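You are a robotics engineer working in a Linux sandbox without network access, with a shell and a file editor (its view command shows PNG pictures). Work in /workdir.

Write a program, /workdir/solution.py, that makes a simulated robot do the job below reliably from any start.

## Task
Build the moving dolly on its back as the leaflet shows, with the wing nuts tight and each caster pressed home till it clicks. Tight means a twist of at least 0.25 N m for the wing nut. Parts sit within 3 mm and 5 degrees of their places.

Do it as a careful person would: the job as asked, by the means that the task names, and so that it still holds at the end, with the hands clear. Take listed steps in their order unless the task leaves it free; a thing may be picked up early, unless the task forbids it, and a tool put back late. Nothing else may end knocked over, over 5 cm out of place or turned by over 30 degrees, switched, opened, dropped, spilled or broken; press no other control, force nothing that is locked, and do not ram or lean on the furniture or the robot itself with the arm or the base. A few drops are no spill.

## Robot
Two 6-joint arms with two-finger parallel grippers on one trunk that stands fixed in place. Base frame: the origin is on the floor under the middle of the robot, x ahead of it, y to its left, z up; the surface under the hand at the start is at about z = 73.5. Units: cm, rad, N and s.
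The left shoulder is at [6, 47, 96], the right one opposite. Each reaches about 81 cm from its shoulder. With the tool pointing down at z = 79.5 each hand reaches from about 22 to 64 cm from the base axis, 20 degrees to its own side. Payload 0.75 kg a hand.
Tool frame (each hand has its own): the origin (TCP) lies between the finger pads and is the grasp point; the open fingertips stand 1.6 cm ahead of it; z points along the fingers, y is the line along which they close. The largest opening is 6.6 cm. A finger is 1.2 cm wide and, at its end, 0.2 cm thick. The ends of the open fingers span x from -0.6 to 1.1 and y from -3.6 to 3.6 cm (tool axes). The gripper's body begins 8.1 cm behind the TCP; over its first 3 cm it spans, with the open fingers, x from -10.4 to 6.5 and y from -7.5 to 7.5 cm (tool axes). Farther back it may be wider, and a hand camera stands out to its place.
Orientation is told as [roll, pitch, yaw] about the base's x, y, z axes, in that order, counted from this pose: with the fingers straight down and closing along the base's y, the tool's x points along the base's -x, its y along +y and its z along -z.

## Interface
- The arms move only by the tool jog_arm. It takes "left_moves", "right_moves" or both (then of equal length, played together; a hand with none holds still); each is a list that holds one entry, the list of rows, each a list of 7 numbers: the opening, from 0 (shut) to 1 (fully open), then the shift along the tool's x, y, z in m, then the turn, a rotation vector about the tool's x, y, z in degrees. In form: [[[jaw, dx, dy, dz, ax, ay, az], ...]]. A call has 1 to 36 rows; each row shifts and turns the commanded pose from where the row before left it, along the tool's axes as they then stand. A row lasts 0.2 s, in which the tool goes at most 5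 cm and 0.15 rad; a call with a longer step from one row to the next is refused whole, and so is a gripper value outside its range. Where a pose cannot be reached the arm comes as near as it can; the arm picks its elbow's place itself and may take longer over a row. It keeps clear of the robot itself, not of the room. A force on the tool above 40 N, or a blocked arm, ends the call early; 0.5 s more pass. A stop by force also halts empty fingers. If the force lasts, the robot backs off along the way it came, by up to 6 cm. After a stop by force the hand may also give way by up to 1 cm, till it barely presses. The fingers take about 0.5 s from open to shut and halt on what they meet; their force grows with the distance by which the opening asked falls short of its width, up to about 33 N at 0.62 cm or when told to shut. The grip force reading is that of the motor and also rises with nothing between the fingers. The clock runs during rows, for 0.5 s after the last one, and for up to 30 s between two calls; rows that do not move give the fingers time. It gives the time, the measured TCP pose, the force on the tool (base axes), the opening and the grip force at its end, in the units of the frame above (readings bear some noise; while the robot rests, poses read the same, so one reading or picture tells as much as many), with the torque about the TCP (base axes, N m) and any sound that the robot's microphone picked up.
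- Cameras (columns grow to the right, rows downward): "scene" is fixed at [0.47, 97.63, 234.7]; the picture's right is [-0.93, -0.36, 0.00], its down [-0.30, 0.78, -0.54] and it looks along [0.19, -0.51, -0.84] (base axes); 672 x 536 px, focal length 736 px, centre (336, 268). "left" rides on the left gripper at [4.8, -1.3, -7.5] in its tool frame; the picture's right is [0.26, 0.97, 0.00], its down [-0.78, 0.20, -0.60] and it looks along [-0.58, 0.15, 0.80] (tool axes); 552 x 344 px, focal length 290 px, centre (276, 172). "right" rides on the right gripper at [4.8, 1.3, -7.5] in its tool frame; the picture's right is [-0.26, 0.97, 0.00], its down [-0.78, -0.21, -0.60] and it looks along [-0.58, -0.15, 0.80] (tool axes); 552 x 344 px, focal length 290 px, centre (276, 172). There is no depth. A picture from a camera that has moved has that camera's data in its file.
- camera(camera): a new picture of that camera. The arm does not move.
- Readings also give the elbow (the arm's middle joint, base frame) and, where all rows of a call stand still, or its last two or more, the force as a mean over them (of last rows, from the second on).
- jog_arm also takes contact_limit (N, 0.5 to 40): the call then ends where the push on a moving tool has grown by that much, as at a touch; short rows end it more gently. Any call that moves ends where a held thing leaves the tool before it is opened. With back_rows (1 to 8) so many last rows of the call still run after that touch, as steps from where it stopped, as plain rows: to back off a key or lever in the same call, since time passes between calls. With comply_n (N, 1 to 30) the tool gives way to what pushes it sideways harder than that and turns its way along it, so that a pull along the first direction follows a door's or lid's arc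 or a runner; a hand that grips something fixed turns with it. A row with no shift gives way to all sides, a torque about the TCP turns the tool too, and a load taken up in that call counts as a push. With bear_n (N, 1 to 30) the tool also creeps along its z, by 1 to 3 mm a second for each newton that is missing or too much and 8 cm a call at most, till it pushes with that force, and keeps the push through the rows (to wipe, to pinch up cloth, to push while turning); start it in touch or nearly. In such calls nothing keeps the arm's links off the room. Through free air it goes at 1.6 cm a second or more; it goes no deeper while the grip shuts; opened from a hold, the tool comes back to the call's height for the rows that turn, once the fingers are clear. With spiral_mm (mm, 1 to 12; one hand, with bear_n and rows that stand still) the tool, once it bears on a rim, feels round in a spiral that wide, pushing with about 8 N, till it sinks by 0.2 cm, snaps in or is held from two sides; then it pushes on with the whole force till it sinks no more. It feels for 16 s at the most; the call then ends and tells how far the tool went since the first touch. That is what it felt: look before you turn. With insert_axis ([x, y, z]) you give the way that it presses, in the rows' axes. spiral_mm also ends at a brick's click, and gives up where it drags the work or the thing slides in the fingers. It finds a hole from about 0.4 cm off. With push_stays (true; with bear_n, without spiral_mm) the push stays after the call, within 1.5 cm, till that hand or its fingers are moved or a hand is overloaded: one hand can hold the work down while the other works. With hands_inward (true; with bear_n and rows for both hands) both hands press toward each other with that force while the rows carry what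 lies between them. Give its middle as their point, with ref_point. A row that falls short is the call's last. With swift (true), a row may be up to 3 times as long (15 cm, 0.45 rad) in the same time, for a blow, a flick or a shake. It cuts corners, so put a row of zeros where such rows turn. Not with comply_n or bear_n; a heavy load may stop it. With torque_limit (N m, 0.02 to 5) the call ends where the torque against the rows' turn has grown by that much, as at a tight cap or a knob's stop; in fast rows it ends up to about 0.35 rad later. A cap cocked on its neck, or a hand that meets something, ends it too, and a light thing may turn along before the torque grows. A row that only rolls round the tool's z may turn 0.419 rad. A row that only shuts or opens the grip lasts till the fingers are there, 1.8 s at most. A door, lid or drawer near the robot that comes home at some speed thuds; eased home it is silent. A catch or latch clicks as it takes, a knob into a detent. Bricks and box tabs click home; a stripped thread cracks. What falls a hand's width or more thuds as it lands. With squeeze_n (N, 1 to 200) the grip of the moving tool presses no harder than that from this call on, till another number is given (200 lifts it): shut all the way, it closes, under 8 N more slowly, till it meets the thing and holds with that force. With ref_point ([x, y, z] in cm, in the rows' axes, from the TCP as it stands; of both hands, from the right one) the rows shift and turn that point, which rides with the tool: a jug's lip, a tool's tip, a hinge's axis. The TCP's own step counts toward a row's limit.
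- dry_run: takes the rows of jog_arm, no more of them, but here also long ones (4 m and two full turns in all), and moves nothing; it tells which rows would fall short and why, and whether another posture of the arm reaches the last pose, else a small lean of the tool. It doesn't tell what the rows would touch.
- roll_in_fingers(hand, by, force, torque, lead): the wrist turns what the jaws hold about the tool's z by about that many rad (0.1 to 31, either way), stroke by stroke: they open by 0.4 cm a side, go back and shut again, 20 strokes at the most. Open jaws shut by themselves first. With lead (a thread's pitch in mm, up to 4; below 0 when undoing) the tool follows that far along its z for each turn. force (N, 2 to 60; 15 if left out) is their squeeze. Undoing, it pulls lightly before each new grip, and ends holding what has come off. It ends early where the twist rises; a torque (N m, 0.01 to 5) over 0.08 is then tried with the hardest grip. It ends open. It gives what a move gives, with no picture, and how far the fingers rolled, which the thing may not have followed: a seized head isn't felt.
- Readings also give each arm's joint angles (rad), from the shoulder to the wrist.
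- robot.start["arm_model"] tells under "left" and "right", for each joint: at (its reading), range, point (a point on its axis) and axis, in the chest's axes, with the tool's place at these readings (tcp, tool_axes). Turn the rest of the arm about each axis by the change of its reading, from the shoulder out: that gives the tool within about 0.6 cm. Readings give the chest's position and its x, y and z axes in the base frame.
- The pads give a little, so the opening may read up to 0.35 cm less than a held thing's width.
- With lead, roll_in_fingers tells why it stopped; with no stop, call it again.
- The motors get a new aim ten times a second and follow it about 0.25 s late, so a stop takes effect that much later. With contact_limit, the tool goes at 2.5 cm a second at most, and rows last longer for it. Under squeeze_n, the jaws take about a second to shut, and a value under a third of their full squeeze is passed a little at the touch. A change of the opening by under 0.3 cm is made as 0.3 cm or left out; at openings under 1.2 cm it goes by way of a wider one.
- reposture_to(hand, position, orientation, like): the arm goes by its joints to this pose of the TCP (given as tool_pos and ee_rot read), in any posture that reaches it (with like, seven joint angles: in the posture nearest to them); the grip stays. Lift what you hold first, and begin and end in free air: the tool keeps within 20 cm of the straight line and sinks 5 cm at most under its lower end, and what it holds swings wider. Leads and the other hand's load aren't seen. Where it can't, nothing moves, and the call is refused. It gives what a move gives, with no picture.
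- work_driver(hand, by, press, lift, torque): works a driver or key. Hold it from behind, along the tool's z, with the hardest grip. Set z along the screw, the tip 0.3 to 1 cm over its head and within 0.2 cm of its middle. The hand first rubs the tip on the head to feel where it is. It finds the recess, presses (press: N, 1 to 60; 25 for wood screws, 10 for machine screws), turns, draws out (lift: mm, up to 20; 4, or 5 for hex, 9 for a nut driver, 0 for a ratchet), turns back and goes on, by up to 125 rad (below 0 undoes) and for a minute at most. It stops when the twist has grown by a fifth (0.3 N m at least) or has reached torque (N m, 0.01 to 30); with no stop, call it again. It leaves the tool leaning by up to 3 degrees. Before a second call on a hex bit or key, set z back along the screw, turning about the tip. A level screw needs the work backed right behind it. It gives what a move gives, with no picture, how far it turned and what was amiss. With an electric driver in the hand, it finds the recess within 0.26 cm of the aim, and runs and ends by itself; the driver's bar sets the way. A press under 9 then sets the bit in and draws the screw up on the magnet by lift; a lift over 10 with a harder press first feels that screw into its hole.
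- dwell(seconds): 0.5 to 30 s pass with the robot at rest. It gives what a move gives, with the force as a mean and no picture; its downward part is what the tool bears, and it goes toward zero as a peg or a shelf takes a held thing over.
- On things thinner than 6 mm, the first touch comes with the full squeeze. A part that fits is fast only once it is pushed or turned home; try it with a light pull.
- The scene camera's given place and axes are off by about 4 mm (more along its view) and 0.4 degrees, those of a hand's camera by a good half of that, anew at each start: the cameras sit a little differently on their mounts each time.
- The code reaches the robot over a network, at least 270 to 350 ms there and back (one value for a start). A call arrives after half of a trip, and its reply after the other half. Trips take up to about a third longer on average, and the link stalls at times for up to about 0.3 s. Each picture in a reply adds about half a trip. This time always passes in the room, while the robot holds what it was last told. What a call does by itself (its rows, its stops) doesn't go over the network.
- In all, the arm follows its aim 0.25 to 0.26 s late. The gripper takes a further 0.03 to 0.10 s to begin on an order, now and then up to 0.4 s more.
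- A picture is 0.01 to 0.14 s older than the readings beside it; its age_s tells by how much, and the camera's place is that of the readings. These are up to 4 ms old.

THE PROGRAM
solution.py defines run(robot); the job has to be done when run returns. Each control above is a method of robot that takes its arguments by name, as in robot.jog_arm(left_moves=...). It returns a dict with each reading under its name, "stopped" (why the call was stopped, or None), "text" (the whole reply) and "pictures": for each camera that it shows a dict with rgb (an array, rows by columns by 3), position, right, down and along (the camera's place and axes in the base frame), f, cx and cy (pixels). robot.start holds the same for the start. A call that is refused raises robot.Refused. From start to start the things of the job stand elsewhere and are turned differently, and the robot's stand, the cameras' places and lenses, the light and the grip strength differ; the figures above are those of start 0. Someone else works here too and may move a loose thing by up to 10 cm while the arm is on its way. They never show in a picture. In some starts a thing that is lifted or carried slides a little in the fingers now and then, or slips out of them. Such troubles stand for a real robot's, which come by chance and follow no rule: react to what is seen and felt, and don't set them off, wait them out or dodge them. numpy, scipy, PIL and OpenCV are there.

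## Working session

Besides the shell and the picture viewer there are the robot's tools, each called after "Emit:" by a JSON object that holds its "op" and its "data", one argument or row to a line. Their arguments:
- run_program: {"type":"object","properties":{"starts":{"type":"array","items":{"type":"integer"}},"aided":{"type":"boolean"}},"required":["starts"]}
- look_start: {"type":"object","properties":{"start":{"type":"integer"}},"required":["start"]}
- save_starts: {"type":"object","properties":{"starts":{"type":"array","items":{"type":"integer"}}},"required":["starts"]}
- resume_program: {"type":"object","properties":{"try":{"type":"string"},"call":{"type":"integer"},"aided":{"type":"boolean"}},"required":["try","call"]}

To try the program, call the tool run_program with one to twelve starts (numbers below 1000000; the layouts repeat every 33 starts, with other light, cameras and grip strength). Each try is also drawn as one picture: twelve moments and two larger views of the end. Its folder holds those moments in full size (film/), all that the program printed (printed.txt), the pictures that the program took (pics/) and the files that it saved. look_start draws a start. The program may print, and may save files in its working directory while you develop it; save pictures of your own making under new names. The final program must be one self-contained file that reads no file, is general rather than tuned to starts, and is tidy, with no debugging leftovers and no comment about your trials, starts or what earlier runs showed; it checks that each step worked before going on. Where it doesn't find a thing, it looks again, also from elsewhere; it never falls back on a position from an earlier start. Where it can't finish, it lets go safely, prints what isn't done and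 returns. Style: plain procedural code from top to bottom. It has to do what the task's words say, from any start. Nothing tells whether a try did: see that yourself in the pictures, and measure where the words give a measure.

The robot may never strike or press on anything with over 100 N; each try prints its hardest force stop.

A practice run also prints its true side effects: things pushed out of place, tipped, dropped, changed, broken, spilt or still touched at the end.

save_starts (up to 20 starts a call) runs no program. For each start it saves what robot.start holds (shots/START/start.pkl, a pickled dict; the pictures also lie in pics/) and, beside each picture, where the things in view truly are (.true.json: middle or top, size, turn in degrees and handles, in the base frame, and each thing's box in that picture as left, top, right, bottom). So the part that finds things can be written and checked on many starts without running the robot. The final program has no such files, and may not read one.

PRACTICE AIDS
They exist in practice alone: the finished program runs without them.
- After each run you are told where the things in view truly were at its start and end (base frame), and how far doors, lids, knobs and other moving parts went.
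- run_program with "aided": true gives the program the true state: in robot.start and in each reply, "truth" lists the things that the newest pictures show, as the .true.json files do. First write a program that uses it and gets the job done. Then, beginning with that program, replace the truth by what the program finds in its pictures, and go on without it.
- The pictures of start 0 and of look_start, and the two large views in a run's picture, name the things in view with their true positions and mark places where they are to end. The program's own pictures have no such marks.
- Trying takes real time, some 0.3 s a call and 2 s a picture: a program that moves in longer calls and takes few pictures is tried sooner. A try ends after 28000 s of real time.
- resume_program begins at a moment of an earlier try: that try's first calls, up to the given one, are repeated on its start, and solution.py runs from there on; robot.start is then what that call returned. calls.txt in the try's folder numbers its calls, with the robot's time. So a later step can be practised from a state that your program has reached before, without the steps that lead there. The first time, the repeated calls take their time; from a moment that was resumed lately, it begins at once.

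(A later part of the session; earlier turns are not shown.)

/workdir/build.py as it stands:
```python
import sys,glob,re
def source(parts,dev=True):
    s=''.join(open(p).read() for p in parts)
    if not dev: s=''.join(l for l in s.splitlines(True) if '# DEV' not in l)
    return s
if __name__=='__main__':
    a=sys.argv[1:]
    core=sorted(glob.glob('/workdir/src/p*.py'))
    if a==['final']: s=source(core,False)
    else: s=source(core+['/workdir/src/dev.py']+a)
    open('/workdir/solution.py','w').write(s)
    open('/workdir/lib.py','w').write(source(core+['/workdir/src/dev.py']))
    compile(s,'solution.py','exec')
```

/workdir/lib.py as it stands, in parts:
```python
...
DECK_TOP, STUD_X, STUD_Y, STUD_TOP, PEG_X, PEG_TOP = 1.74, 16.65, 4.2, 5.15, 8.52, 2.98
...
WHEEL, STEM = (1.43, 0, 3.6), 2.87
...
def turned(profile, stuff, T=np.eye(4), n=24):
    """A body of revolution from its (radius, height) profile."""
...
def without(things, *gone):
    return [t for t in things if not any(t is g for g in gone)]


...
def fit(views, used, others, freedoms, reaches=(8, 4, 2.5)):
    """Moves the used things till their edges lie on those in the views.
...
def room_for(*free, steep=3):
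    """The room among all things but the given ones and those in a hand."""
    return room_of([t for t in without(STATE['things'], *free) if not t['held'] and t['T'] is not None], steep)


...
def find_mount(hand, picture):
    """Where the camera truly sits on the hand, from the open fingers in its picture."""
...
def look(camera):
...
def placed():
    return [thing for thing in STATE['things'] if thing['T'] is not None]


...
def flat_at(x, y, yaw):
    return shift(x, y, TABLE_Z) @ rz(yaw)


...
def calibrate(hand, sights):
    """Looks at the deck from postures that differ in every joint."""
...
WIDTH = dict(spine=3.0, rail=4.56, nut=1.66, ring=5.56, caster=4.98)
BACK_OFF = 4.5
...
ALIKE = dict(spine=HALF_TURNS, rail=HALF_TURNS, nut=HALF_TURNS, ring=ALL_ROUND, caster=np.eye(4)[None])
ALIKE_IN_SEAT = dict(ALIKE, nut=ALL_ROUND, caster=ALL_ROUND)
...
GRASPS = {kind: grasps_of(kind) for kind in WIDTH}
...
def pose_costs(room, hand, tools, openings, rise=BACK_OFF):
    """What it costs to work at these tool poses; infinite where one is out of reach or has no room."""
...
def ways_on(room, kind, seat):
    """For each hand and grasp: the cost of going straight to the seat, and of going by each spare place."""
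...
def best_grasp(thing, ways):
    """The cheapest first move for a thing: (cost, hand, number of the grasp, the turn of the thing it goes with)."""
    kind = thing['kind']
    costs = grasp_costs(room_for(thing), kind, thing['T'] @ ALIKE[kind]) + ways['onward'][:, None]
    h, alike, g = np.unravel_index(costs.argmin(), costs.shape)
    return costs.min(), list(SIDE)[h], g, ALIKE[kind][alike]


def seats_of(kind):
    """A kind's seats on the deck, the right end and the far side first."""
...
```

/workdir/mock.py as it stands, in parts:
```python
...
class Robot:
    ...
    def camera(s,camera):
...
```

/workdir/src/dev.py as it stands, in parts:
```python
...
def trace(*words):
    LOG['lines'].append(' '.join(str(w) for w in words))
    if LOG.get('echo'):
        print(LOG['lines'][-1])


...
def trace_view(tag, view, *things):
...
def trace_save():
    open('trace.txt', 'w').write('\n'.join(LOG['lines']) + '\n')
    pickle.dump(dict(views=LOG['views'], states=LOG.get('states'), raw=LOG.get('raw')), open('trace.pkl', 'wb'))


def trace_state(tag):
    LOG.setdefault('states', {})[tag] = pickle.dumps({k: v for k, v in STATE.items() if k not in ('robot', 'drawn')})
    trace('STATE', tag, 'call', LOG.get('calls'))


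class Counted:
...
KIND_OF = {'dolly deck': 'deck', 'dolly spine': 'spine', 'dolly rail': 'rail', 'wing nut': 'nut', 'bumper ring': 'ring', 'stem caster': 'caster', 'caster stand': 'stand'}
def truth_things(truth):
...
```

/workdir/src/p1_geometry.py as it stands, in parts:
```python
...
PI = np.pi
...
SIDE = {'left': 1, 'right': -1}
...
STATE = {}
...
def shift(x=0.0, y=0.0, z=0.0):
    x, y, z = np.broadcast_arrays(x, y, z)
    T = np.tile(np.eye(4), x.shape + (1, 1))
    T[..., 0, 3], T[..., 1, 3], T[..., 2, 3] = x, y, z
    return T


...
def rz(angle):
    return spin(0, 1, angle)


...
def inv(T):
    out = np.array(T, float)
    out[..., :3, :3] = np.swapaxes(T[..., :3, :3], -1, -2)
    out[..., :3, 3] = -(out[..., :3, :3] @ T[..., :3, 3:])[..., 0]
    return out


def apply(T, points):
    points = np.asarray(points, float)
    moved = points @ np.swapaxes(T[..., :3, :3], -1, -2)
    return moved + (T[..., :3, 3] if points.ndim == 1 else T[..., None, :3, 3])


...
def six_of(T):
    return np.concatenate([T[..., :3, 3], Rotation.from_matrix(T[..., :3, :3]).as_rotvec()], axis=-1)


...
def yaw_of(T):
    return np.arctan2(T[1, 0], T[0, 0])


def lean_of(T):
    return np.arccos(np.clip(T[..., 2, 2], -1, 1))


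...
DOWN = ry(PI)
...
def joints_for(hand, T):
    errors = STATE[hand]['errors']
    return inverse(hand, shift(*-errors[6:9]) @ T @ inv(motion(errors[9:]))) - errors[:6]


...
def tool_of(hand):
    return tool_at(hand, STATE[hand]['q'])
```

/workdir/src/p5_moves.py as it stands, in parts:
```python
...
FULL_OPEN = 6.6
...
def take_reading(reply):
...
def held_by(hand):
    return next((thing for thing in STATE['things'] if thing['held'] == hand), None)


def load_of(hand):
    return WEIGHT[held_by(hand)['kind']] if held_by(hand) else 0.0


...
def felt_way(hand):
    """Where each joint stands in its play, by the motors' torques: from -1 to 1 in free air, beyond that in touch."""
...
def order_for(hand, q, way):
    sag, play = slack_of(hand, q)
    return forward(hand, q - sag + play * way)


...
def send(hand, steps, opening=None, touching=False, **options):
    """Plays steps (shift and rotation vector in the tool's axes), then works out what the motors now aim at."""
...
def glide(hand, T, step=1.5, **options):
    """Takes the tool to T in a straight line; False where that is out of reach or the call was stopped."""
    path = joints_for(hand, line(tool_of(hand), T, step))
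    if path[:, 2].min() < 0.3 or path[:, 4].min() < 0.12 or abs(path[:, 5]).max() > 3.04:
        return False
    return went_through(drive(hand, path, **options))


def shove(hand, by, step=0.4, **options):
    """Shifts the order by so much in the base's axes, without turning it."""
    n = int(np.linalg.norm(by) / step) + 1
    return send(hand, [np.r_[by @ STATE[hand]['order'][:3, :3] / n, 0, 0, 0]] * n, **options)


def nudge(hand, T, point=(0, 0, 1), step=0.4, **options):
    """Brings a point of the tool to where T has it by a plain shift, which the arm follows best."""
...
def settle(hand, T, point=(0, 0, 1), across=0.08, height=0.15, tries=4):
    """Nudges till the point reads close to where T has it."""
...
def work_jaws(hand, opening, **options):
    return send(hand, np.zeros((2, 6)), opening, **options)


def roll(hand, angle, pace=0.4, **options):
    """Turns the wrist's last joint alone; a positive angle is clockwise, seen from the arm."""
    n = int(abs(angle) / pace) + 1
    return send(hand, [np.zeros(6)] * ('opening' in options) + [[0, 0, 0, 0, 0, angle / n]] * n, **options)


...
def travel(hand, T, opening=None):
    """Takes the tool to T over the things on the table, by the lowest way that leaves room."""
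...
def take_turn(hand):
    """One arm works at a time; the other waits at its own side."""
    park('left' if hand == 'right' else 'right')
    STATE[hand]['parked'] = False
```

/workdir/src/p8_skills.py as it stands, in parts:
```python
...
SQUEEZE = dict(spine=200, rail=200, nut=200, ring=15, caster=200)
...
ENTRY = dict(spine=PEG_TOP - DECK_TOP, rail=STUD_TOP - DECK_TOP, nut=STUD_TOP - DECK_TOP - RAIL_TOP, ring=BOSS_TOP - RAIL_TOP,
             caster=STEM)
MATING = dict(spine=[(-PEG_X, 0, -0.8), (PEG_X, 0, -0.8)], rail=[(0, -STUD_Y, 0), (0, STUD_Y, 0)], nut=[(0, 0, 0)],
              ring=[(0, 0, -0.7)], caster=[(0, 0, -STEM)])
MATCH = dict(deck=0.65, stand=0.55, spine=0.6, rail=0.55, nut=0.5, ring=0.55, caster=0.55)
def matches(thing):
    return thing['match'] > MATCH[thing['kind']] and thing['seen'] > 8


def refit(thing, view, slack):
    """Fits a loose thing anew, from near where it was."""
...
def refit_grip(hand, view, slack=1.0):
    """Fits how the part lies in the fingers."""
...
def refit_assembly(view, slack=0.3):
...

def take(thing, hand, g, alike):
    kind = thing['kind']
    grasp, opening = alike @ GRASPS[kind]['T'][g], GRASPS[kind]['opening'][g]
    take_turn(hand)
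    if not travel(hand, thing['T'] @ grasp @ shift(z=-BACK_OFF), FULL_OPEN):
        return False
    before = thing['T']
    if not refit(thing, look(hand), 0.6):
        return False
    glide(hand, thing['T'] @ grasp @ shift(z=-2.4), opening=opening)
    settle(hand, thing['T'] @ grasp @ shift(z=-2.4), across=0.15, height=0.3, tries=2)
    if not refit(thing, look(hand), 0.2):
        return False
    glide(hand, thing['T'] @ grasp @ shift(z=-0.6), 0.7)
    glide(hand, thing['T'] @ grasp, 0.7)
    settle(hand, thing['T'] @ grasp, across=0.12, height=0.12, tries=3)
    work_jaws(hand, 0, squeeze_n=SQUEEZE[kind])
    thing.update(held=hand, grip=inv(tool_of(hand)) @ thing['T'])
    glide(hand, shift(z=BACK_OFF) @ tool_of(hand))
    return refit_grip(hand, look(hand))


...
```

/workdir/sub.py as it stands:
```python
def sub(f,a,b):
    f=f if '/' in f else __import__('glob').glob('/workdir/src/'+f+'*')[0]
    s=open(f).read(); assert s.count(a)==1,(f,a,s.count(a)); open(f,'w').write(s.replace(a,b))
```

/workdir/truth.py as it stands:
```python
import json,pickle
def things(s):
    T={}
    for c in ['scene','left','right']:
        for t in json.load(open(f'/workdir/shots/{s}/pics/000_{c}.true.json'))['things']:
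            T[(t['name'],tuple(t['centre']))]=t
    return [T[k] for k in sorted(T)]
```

View /workdir/v/m.png

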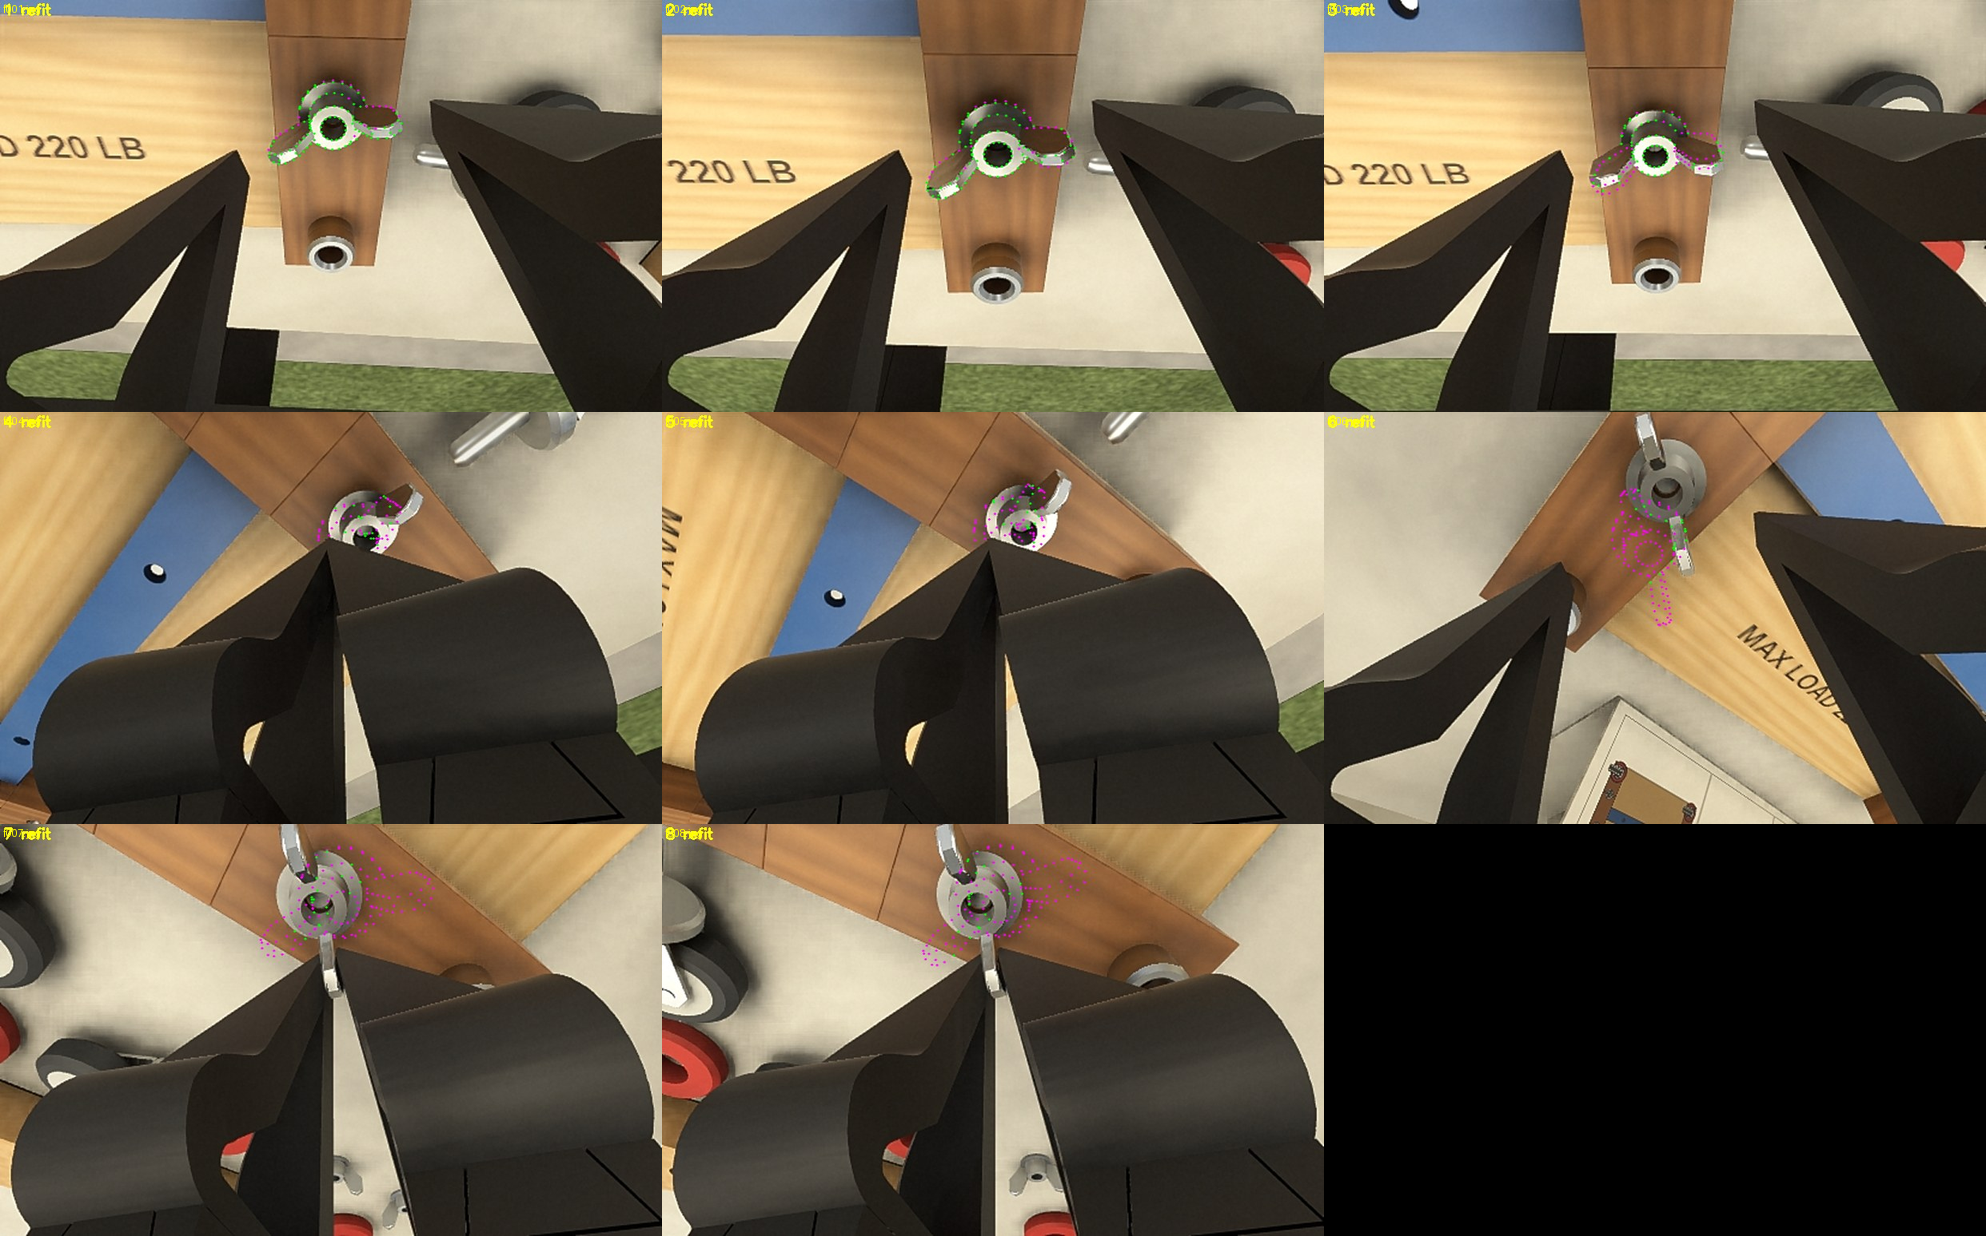

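```bash
cd /workdir && python - <<'E'
from sub import sub
s=open('src/p8_skills.py').read()
a=s.index('def take(thing')
s=s[:a]+'''def holds(hand):
    """Whether the fingers still hold their part; if not, it counts as lost."""
    thing, arm = held_by(hand), STATE[hand]
    if thing and not (arm['grasp'] > 5 and abs(arm['width'] - WIDTH[thing['kind']] + 0.1) < 0.55):
        trace('LOST', thing['kind'])  # DEV
        thing['held'] = None
    return held_by(hand) is not None


def take(thing, hand, g, alike):
    kind = thing['kind']
    grasp, opening = alike @ GRASPS[kind]['T'][g], GRASPS[kind]['opening'][g]
    take_turn(hand)
    if not travel(hand, thing['T'] @ grasp @ shift(z=-BACK_OFF), FULL_OPEN):
        return False
    if not refit(thing, look(hand), 0.6):
        return False
    glide(hand, thing['T'] @ grasp @ shift(z=-2.6), opening=opening)
    if not refit(thing, look(hand), 0.2):
        return False
    nudge(hand, thing['T'] @ grasp @ shift(z=-1.3))
    settle(hand, thing['T'] @ grasp @ shift(z=-1.3), across=0.2, height=0.6, tries=2)
    nudge(hand, thing['T'] @ grasp)
    settle(hand, thing['T'] @ grasp, across=0.15, height=0.17, tries=3)
    work_jaws(hand, 0, squeeze_n=SQUEEZE[kind])
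    thing.update(held=hand, grip=inv(tool_of(hand)) @ thing['T'])
    glide(hand, shift(z=BACK_OFF) @ tool_of(hand))
    return holds(hand) and refit_grip(hand, look(hand))


def let_go(hand, opening):
    held_by(hand)['held'] = None
    work_jaws(hand, min(opening, FULL_OPEN), squeeze_n=200)
    glide(hand, tool_of(hand) @ shift(z=-BACK_OFF))


def set_down(hand, places):
    thing = held_by(hand)
    kind = thing['kind']
    tools = places @ inv(thing['grip'])
    T = tools[pose_costs(room_for(), hand, tools, min(WIDTH[kind] + 0.8, FULL_OPEN)).argmin()]
    travel(hand, shift(z=3) @ T)
    glide(hand, shift(z=1) @ T)
    nudge(hand, shift(z=0.1) @ T)
    if tool_of(hand)[2, 3] > T[2, 3] + 0.25:
        nudge(hand, T)
    thing['T'] = shift(*thing['T'][:2, 3] - (T @ thing['grip'])[:2, 3]) @ T @ thing['grip']
    let_go(hand, WIDTH[kind] + 1.2)
    return refit(thing, look(hand), 0.4)


def off_seat(thing, seat):
    return six_of(inv(STATE['deck']['T'] @ seat) @ thing['T'])


def over_seat(thing, seat, height):
    """The tool's pose that has the held part so high over its seat, and the point of the tool that has to be there."""
    return shift(z=height) @ STATE['deck']['T'] @ seat @ inv(thing['grip']), apply(thing['grip'], MATING[thing['kind']])


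def line_up(hand, seat):
    """Brings the held part just over its seat. Returns the seat, turned as the part is to sit in it."""
    thing = held_by(hand)
    kind = thing['kind']
    seats = seat @ ALIKE_IN_SEAT[kind]
    tools = STATE['deck']['T'] @ seats @ inv(thing['grip'])
    costs = pose_costs(room_for(), hand, tools, min(WIDTH[kind] + 0.8, FULL_OPEN))
    if kind == 'nut':
        costs += 3 * abs(joints_for(hand, tools)[:, 5] - 2.3 * SIDE[hand])
    trace('seat costs', costs.round(1))  # DEV
    seat = seats[costs.argmin()]
    travel(hand, over_seat(thing, seat, ENTRY[kind] + 3)[0])
    for height, slack in ((1.5, 0.5), (0.7, 0.15)):
        view = look(hand)
        refit_grip(hand, view, slack * 2)
        refit_assembly(view, slack)
        T, point = over_seat(thing, seat, ENTRY[kind] + height)
        if height > 1 or np.linalg.norm(six_of(inv(T) @ tool_of(hand))[3:] * [1, 1, 1.5]) > 0.02:
            glide(hand, T, 0.7)
        else:
            nudge(hand, T, point)
    for height in (0.5, 0.35, 0.25):
        if np.hypot(*(apply(tool_of(hand), point) - apply(T, point))[:2]) > 0.07:
            nudge(hand, over_seat(thing, seat, ENTRY[kind] + height)[0], point)
    return seat


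def pressing(hand):
    """How hard the tool presses down beyond what friction reads as."""
    return STATE[hand]['force'][2] + load_of(hand) - 3.0


def feel_round(hand, force):
    down = tool_of(hand)[:3, :3].T @ [0, 0, -1]
    return send(hand, np.zeros((3, 6)), bear_n=force, spiral_mm=5, insert_axis=down.tolist())


def lower_in(hand, seat):
    """Lowers the held part onto its pins, feeling for them where it rests on their ends. Returns how high it stays."""
    thing = held_by(hand)
    entry = ENTRY[thing['kind']]
    nudge(hand, *over_seat(thing, seat, entry - 0.45), 0.2, touching=True)
    felt = False
    for _ in range(10):
        height = off_seat(thing, seat)[2]
        trace('lower', off_seat(thing, seat).round(3).tolist(), round(pressing(hand), 1))  # DEV
        if height < 0.2 or not holds(hand):
            break
        if pressing(hand) > 3.5 and height > entry - 0.45:
            if felt:
                break
            felt = feel_round(hand, 8)
        elif pressing(hand) > 7:
            break
        else:
            shove(hand, np.array([0, 0, -min(height, 0.35 if height > entry - 0.5 else 0.9)]), 0.3, touching=True)
    return off_seat(thing, seat)[2]


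def start_nut(hand, seat):
    """Sets the held nut on its stud and gives it the first turn."""
    nut = held_by(hand)
    nudge(hand, *over_seat(nut, seat, ENTRY['nut'] - 0.15), 0.15, touching=True)
    for _ in range(4):
        trace('lower', off_seat(nut, seat).round(3).tolist(), round(pressing(hand), 1))  # DEV
        if pressing(hand) > 2.5:
            break
        shove(hand, np.array([0, 0, -0.2]), 0.1, touching=True)
    roll(hand, min(PI + 0.6, 2.9 + SIDE[hand] * STATE[hand]['q'][5]), 0.25, touching=True)
    trace('started', off_seat(nut, seat).round(3).tolist(), round(pressing(hand), 1))  # DEV
    nut['held'] = None
    work_jaws(hand, WRENCH_WIDE)


WRENCH_WIDE, WRENCH_NARROW, WRENCH_LEAD, WRENCH_SLACK = 5.8, 2.7, 1.0, 0.75


def sight_nut(hand, nut, seat):
    """Finds how high a nut stands on its stud and how its wings are turned."""
    view, trials = look(hand), []
    if not refit_assembly(view, 0.3):
        refit_assembly(view, 1.0)
    stud, height = STATE['deck']['T'] @ seat, off_seat(nut, seat)[2].clip(0, 0.8)
    for turn in (0, 1, -1, 2, -2, 3):
        trial = dict(nut, T=shift(*stud[:2, 3], stud[2, 3] + height) @ rz(yaw_of(nut['T']) + turn * PI / 6))
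        fit([view], [trial], without(placed(), nut), [([trial], trial['T'], [0.05, 0.05, 0.15, 0.01, 0.01, 0.2])], (14, 6, 3, 2.5))
        trials.append(trial)
        if trial['match'] > 0.7:
            break
    best = max(trials, key=lambda t: t['match'])
    trace_view('nut', view, best)  # DEV
    trace('nut', off_seat(best, seat).round(3).tolist(), len(trials))  # DEV
    if matches(best):
        nut['T'] = best['T']
    return matches(best)


def ease(hand):
    """Takes the strain out of the joints, so that the arm has no reason to creep."""
    arm = STATE[hand]
    shove(hand, order_for(hand, arm['q'], 0)[:3, 3] - arm['order'][:3, 3], 1.0)


def roll_to_wings(hand, nut, lead):
    """The roll, from the wrist's open end, that puts the fingers so far short of pushing the wings."""
    now = -SIDE[hand] * STATE[hand]['q'][5]
    wings = yaw_of(inv(tool_of(hand)) @ nut['T'])
    return (now + wings + WRENCH_LEAD - lead + 2.9) % PI - 2.9 - now
'''
s=s.replace("MATING = dict(spine=[(-PEG_X, 0, -0.8), (PEG_X, 0, -0.8)], rail=[(0, -STUD_Y, 0), (0, STUD_Y, 0)], nut=[(0, 0, 0)],\n              ring=[(0, 0, -0.7)], caster=[(0, 0, -STEM)])","MATING = dict(spine=(0, 0, -0.8), rail=(0, 0, 0), nut=(0, 0, 0), ring=(0, 0, -0.7), caster=(0, 0, -STEM))")
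open('src/p8_skills.py','w').write(s)
E
cat > src/xlib.py <<'E'


def begin(robot):
    STATE.update(robot=Counted(robot), things=[])
    for hand in SIDE:
        STATE[hand] = dict(errors=np.zeros(15), opening=FULL_OPEN, parked=False)
    take_reading(robot.start)
    for hand in SIDE:
        arm = STATE[hand]
        arm.update(way=felt_way(hand), order=order_for(hand, arm['q'], felt_way(hand)), mount=find_mount(hand, robot.start['pictures'][hand]))
    th = truth_things(robot.start['truth'])
    STATE.update(things=th, deck=[t for t in th if t['kind'] == 'deck'][0])
    STATE['leaflet'] = flat_at(STATE['deck']['T'][0, 3] + 18, STATE['deck']['T'][1, 3] + 2, 0)
    sights = []
    for hand in ('right', 'left'):
        calibrate(hand, sights)
    trace('deck', STATE['deck']['T'][:3, 3], np.degrees(yaw_of(STATE['deck']['T'])))
    trace_state('calibrated')


def bring(kind, seat):
    loose = [t for t in STATE['things'] if t['kind'] == kind and t['seat'] is None]
    for leg in range(5):
        ways = ways_on(room_for(), kind, seat)
        plans = [best_grasp(t, ways) for t in loose]
        k = np.argmin([p[0] for p in plans])
        (cost, hand, g, alike), thing = plans[k], loose[k]
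        h = list(SIDE).index(hand)
        trace('PLAN', kind, thing['T'][:3, 3], hand, g, round(cost, 1), 'lean %.0f' % np.degrees(PI - lean_of(thing['T'] @ alike @ GRASPS[kind]['T'][g])))
        if not take(thing, hand, g, alike):
            trace('take failed')
            if not thing['held']:
                continue
        if ways['straight'][h, g] <= ways['onward'][h, g]:
            return hand, thing, line_up(hand, seat)
        set_down(hand, ways['places'][ways['by_place'][h, :, g].argmin()] @ ALIKE[kind])
        loose = [thing]


def where(tag, thing, seat):
    trace(tag, off_seat(thing, seat).round(3).tolist())


def truth_near(hand, thing):
    r = STATE['robot'].camera(camera=hand)
    trace('      truth', [(t['name'][-4:], t['centre'], t['yaw'], t['tilt']) for t in r['truth'] if KIND_OF.get(t['name']) == thing['kind'] and np.linalg.norm(np.array(t['centre'][:2]) - thing['T'][:2, 3]) < 3 or t['name'] == 'dolly deck'])


def centre_over(hand, seat):
    T = tool_of(hand)
    stud = (STATE['deck']['T'] @ seat)[:3, 3]
    return shift(*stud[:2], stud[2] + 1.35 + 1.59) @ rz(yaw_of(T @ DOWN)) @ DOWN


def wrench(hand, nut, seat):
    for stroke in range(24):
        if stroke % 3 == 0 or off_seat(nut, seat)[2] < 0.25:
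            sight_nut(hand, nut, seat)
            truth_near(hand, nut)
            if np.linalg.norm((tool_of(hand) - centre_over(hand, seat))[:3, 3]) > 0.25:
                settle(hand, centre_over(hand, seat), across=0.15, height=0.2, tries=2)
                ease(hand)
        roll(hand, roll_to_wings(hand, nut, WRENCH_SLACK), opening=WRENCH_WIDE)
        slow = off_seat(nut, seat)[2] < 0.17
        q = STATE[hand]['q'][5]
        r = roll(hand, min(PI + WRENCH_SLACK, 2.95 + SIDE[hand] * q), 0.115 if slow else 0.4, opening=WRENCH_NARROW, torque_limit=0.15, touching=True)
        nut['T'] = shift(*nut['T'][:2, 3], nut['T'][2, 3] - 0.055) @ rz(yaw_of(tool_of(hand) @ rz(-WRENCH_LEAD)))
        trace('turned', round(STATE[hand]['q'][5] - q, 3))
        if r['stopped']:
            trace_state('snug')
            for k in range(14):
                roll(hand, 0.04, touching=True)
                trace('q', round(STATE[hand]['q'][5] - q, 3))
                if k % 3 == 0:
                    truth_near(hand, nut)
                if abs(STATE[hand]['torque'][2]) > 0.65:
                    break
            sight_nut(hand, nut, seat)
            truth_near(hand, nut)
            break
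    roll(hand, -0.3, touching=True)
    work_jaws(hand, WRENCH_WIDE)
    glide(hand, shift(z=3) @ tool_of(hand))
E
cat > src/x6.py <<'E'


def run(robot):
    try:
        begin(robot)
        for kind in ('spine', 'rail', 'nut', 'ring', 'caster'):
            for n, seat in enumerate(seats_of(kind)[:1 if kind == 'nut' else 2]):
                hand, thing, seat = bring(kind, seat)
                trace_state('%s%d lined' % (kind, n))
                if kind == 'nut':
                    start_nut(hand, seat)
                    trace_state('nut%d on' % n)
                    wrench(hand, thing, seat)
                else:
                    lower_in(hand, seat)
                    if kind == 'caster':
                        trace_state('caster%d in' % n)
                        refit_grip(hand, look(hand))
                        truth_near(hand, thing)
                        for k in range(8):
                            shove(hand, np.array([0, 0, -0.4]), 0.2, touching=True)
                            where('press', thing, seat)
                            if pressing(hand) > 27:
                                break
                        refit_grip(hand, look(hand))
                        truth_near(hand, thing)
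                        glide(hand, tool_of(hand))
                    let_go(hand, WIDTH[kind] + 1.0)
                    thing['T'] = STATE['deck']['T'] @ seat
                    view = look(hand)
                    refit_assembly(view)
                    refit(thing, view, 0.3)
                    truth_near(hand, thing)
                where('RESULT', thing, seat)
                thing.update(seat=seat)
                trace_state('%s%d' % (kind, n))
    finally:
        trace_save()
E
python build.py src/xlib.py src/x6.py && timeout 550 python mock.py 12 && grep -E "PLAN|RESULT" /tmp/mock/trace.txt | cut -c1-200
```

```text
Traceback (most recent call last):
  File "/workdir/mock.py", line 55, in <module>
    r=Robot(int(sys.argv[1])); runpy.run_path('/workdir/solution.py')['run'](r); print('calls',r.calls,'pics',r.pics,'time',r.t)
                               ~~~~~~~~~~~~~~~~~~~~~~~~~~~~~~~~~~~~~~~~~~~~~^^^
  File "/workdir/solution.py", line 1441, in run
    hand, thing, seat = bring(kind, seat)
    ^^^^^^^^^^^^^^^^^
TypeError: cannot unpack non-iterable NoneType object
```

```bash
cd /workdir && ls && ls src runs && wc -l src/*.py && cat build.py && cat src/p1_geometry.py
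```

```text
base.py
build.py
lib.py
mock.py
mont.py
old
pics
plot.py
runs
shapes.py
shots
solution.py
src
start0
sub.py
t_plan.py
truth.py
v
vis.py
runs:
003_start0
004_start2
004_start5
005_start2
005_start22
006_start17
006_start24
007_start22
008_start22
009_start12
009_start22
010_start12
010_start22
011_start0
011_start12
012_start12
013_start14
013_start3
014_start3
015_start12

src:
dev.py
p1_geometry.py
p2_shapes.py
p3_vision.py
p4_room.py
p5_moves.py
p6_looks.py
p7_plans.py
p8_skills.py
x1.py
x2.py
x3.py
x4.py
x5.py
x6.py
xlib.py
   85 src/dev.py
  153 src/p1_geometry.py
  145 src/p2_shapes.py
  171 src/p3_vision.py
   88 src/p4_room.py
  219 src/p5_moves.py
  124 src/p6_looks.py
  139 src/p7_plans.py
  226 src/p8_skills.py
   55 src/x1.py
   96 src/x2.py
   54 src/x3.py
   48 src/x4.py
   22 src/x5.py
   38 src/x6.py
   83 src/xlib.py
 1746 total
import sys,glob,re
def source(parts,dev=True):
    s=''.join(open(p).read() for p in parts)
    if not dev: s=''.join(l for l in s.splitlines(True) if '# DEV' not in l)
    return s
if __name__=='__main__':
    a=sys.argv[1:]
    core=sorted(glob.glob('/workdir/src/p*.py'))
    if a==['final']: s=source(core,False)
    else: s=source(core+['/workdir/src/dev.py']+a)
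    open('/workdir/solution.py','w').write(s)
    open('/workdir/lib.py','w').write(source(core+['/workdir/src/dev.py']))
    compile(s,'solution.py','exec')
"""Builds the moving dolly: spine, two rails, four wing nuts, four bumper rings, four casters.

Lengths are in cm and angles in rad; a pose is a 4 x 4 matrix in the base frame.
"""
from itertools import accumulate

import cv2
import numpy as np
from scipy.optimize import least_squares
from scipy.spatial import ConvexHull
from scipy.spatial.transform import Rotation

PI = np.pi
TABLE_Z = 73.5
SIDE = {'left': 1, 'right': -1}
RANDOM = np.random.default_rng(0)
STATE = {}


# ---------------------------------------------------------------- poses

def unit(v):
    return v / np.maximum(np.linalg.norm(v, axis=-1, keepdims=True), 1e-9)


def shift(x=0.0, y=0.0, z=0.0):
    x, y, z = np.broadcast_arrays(x, y, z)
    T = np.tile(np.eye(4), x.shape + (1, 1))
    T[..., 0, 3], T[..., 1, 3], T[..., 2, 3] = x, y, z
    return T


def spin(i, j, angle):
    T = np.tile(np.eye(4), np.shape(angle) + (1, 1))
    T[..., i, i] = T[..., j, j] = np.cos(angle)
    T[..., j, i], T[..., i, j] = np.sin(angle), -np.sin(angle)
    return T


def rx(angle):
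    return spin(1, 2, angle)


def ry(angle):
    return spin(2, 0, angle)


def rz(angle):
    return spin(0, 1, angle)


def frame(R, place):
    T = np.eye(4)
    T[:3, :3], T[:3, 3] = R, place
    return T


def inv(T):
    out = np.array(T, float)
    out[..., :3, :3] = np.swapaxes(T[..., :3, :3], -1, -2)
    out[..., :3, 3] = -(out[..., :3, :3] @ T[..., :3, 3:])[..., 0]
    return out


def apply(T, points):
    points = np.asarray(points, float)
    moved = points @ np.swapaxes(T[..., :3, :3], -1, -2)
    return moved + (T[..., :3, 3] if points.ndim == 1 else T[..., None, :3, 3])


def motion(six):
    """The pose for a shift and a rotation vector."""
    return frame(Rotation.from_rotvec(six[3:]).as_matrix(), six[:3])


def six_of(T):
    return np.concatenate([T[..., :3, 3], Rotation.from_matrix(T[..., :3, :3]).as_rotvec()], axis=-1)


def level_at(T):
    """The base's axes at the place of T."""
    return shift(*T[:3, 3])


def yaw_of(T):
    return np.arctan2(T[1, 0], T[0, 0])


def lean_of(T):
    return np.arccos(np.clip(T[..., 2, 2], -1, 1))


def apart(A, B):
    return np.linalg.norm(A[..., :3, 3] - B[..., :3, 3], axis=-1)


def line(A, B, step):
    """Poses from A (left out) to B, at most step apart."""
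    six = six_of(inv(A) @ B)
    n = int(max(np.linalg.norm(six[:3]) / step, np.linalg.norm(six[3:]) / 0.08)) + 1
    return np.array([A @ motion(six * k / n) for k in range(1, n + 1)])


# ---------------------------------------------------------------- the arms' kinematics

DOWN = ry(PI)
UPPER_ARM, FOREARM, HAND = (5.95, 0, 30), 30, 19.98
JOINT_LOW = np.array([-2.0, -1.5, 0.44, -1.9, 0.25, -2.98])
JOINT_HIGH = np.array([2.0, 1.19, 2.85, 1.9, 2.12, 2.98])


def chain(hand, q):
    """The frames of the six links: two at the shoulder, one at the elbow, two at the wrist, and the tool's."""
    s, q = -SIDE[hand], np.moveaxis(np.asarray(q), -1, 0)
    return list(accumulate([shift(6, 47 * SIDE[hand], 96) @ rz(s * q[0]), ry(q[1]), shift(*UPPER_ARM) @ ry(q[2]),
                            shift(z=FOREARM) @ rz(s * q[3]), ry(q[4]), rz(s * q[5]) @ shift(z=HAND)], np.matmul))


def forward(hand, q):
    """The tool's pose as the motors tell it."""
    return chain(hand, q)[-1]


def inverse(hand, T):
    """Joint angles with the elbow up and the wrist bent down; out of reach, the elbow comes out straight."""
    s = -SIDE[hand]
    wrist = T[..., :3, 3] - HAND * T[..., :3, 2] - [6, 47 * SIDE[hand], 96]
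    waist, out, up = np.arctan2(wrist[..., 1], wrist[..., 0]), np.hypot(wrist[..., 0], wrist[..., 1]), wrist[..., 2]
    upper, crook = np.linalg.norm(UPPER_ARM), np.arctan2(UPPER_ARM[0], UPPER_ARM[2])
    bend = np.arccos(np.clip((out ** 2 + up ** 2 - upper ** 2 - FOREARM ** 2) / (2 * upper * FOREARM), -1, 1))
    shoulder = np.arctan2(out, up) - np.arctan2(FOREARM * np.sin(bend), upper + FOREARM * np.cos(bend)) - crook
    M = ry(-shoulder - bend - crook) @ rz(-waist) @ T
    return np.stack([s * waist, shoulder, bend + crook, s * np.arctan2(M[..., 1, 2], M[..., 0, 2]), lean_of(M),
                     s * np.arctan2(M[..., 2, 1], -M[..., 2, 0])], axis=-1)


def tool_at(hand, q, errors=None):
    """The tool's true pose. The errors are: joint zeros (6), the arm's foot (3), the tool on its flange (6)."""
    errors = STATE[hand]['errors'] if errors is None else errors
    return shift(*errors[6:9]) @ forward(hand, q + errors[:6]) @ motion(errors[9:])


def joints_for(hand, T):
    errors = STATE[hand]['errors']
    return inverse(hand, shift(*-errors[6:9]) @ T @ inv(motion(errors[9:]))) - errors[:6]


def in_range(q):
    return ((q > JOINT_LOW) & (q < JOINT_HIGH)).all(axis=-1)


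def tool_of(hand):
    return tool_at(hand, STATE[hand]['q'])
```

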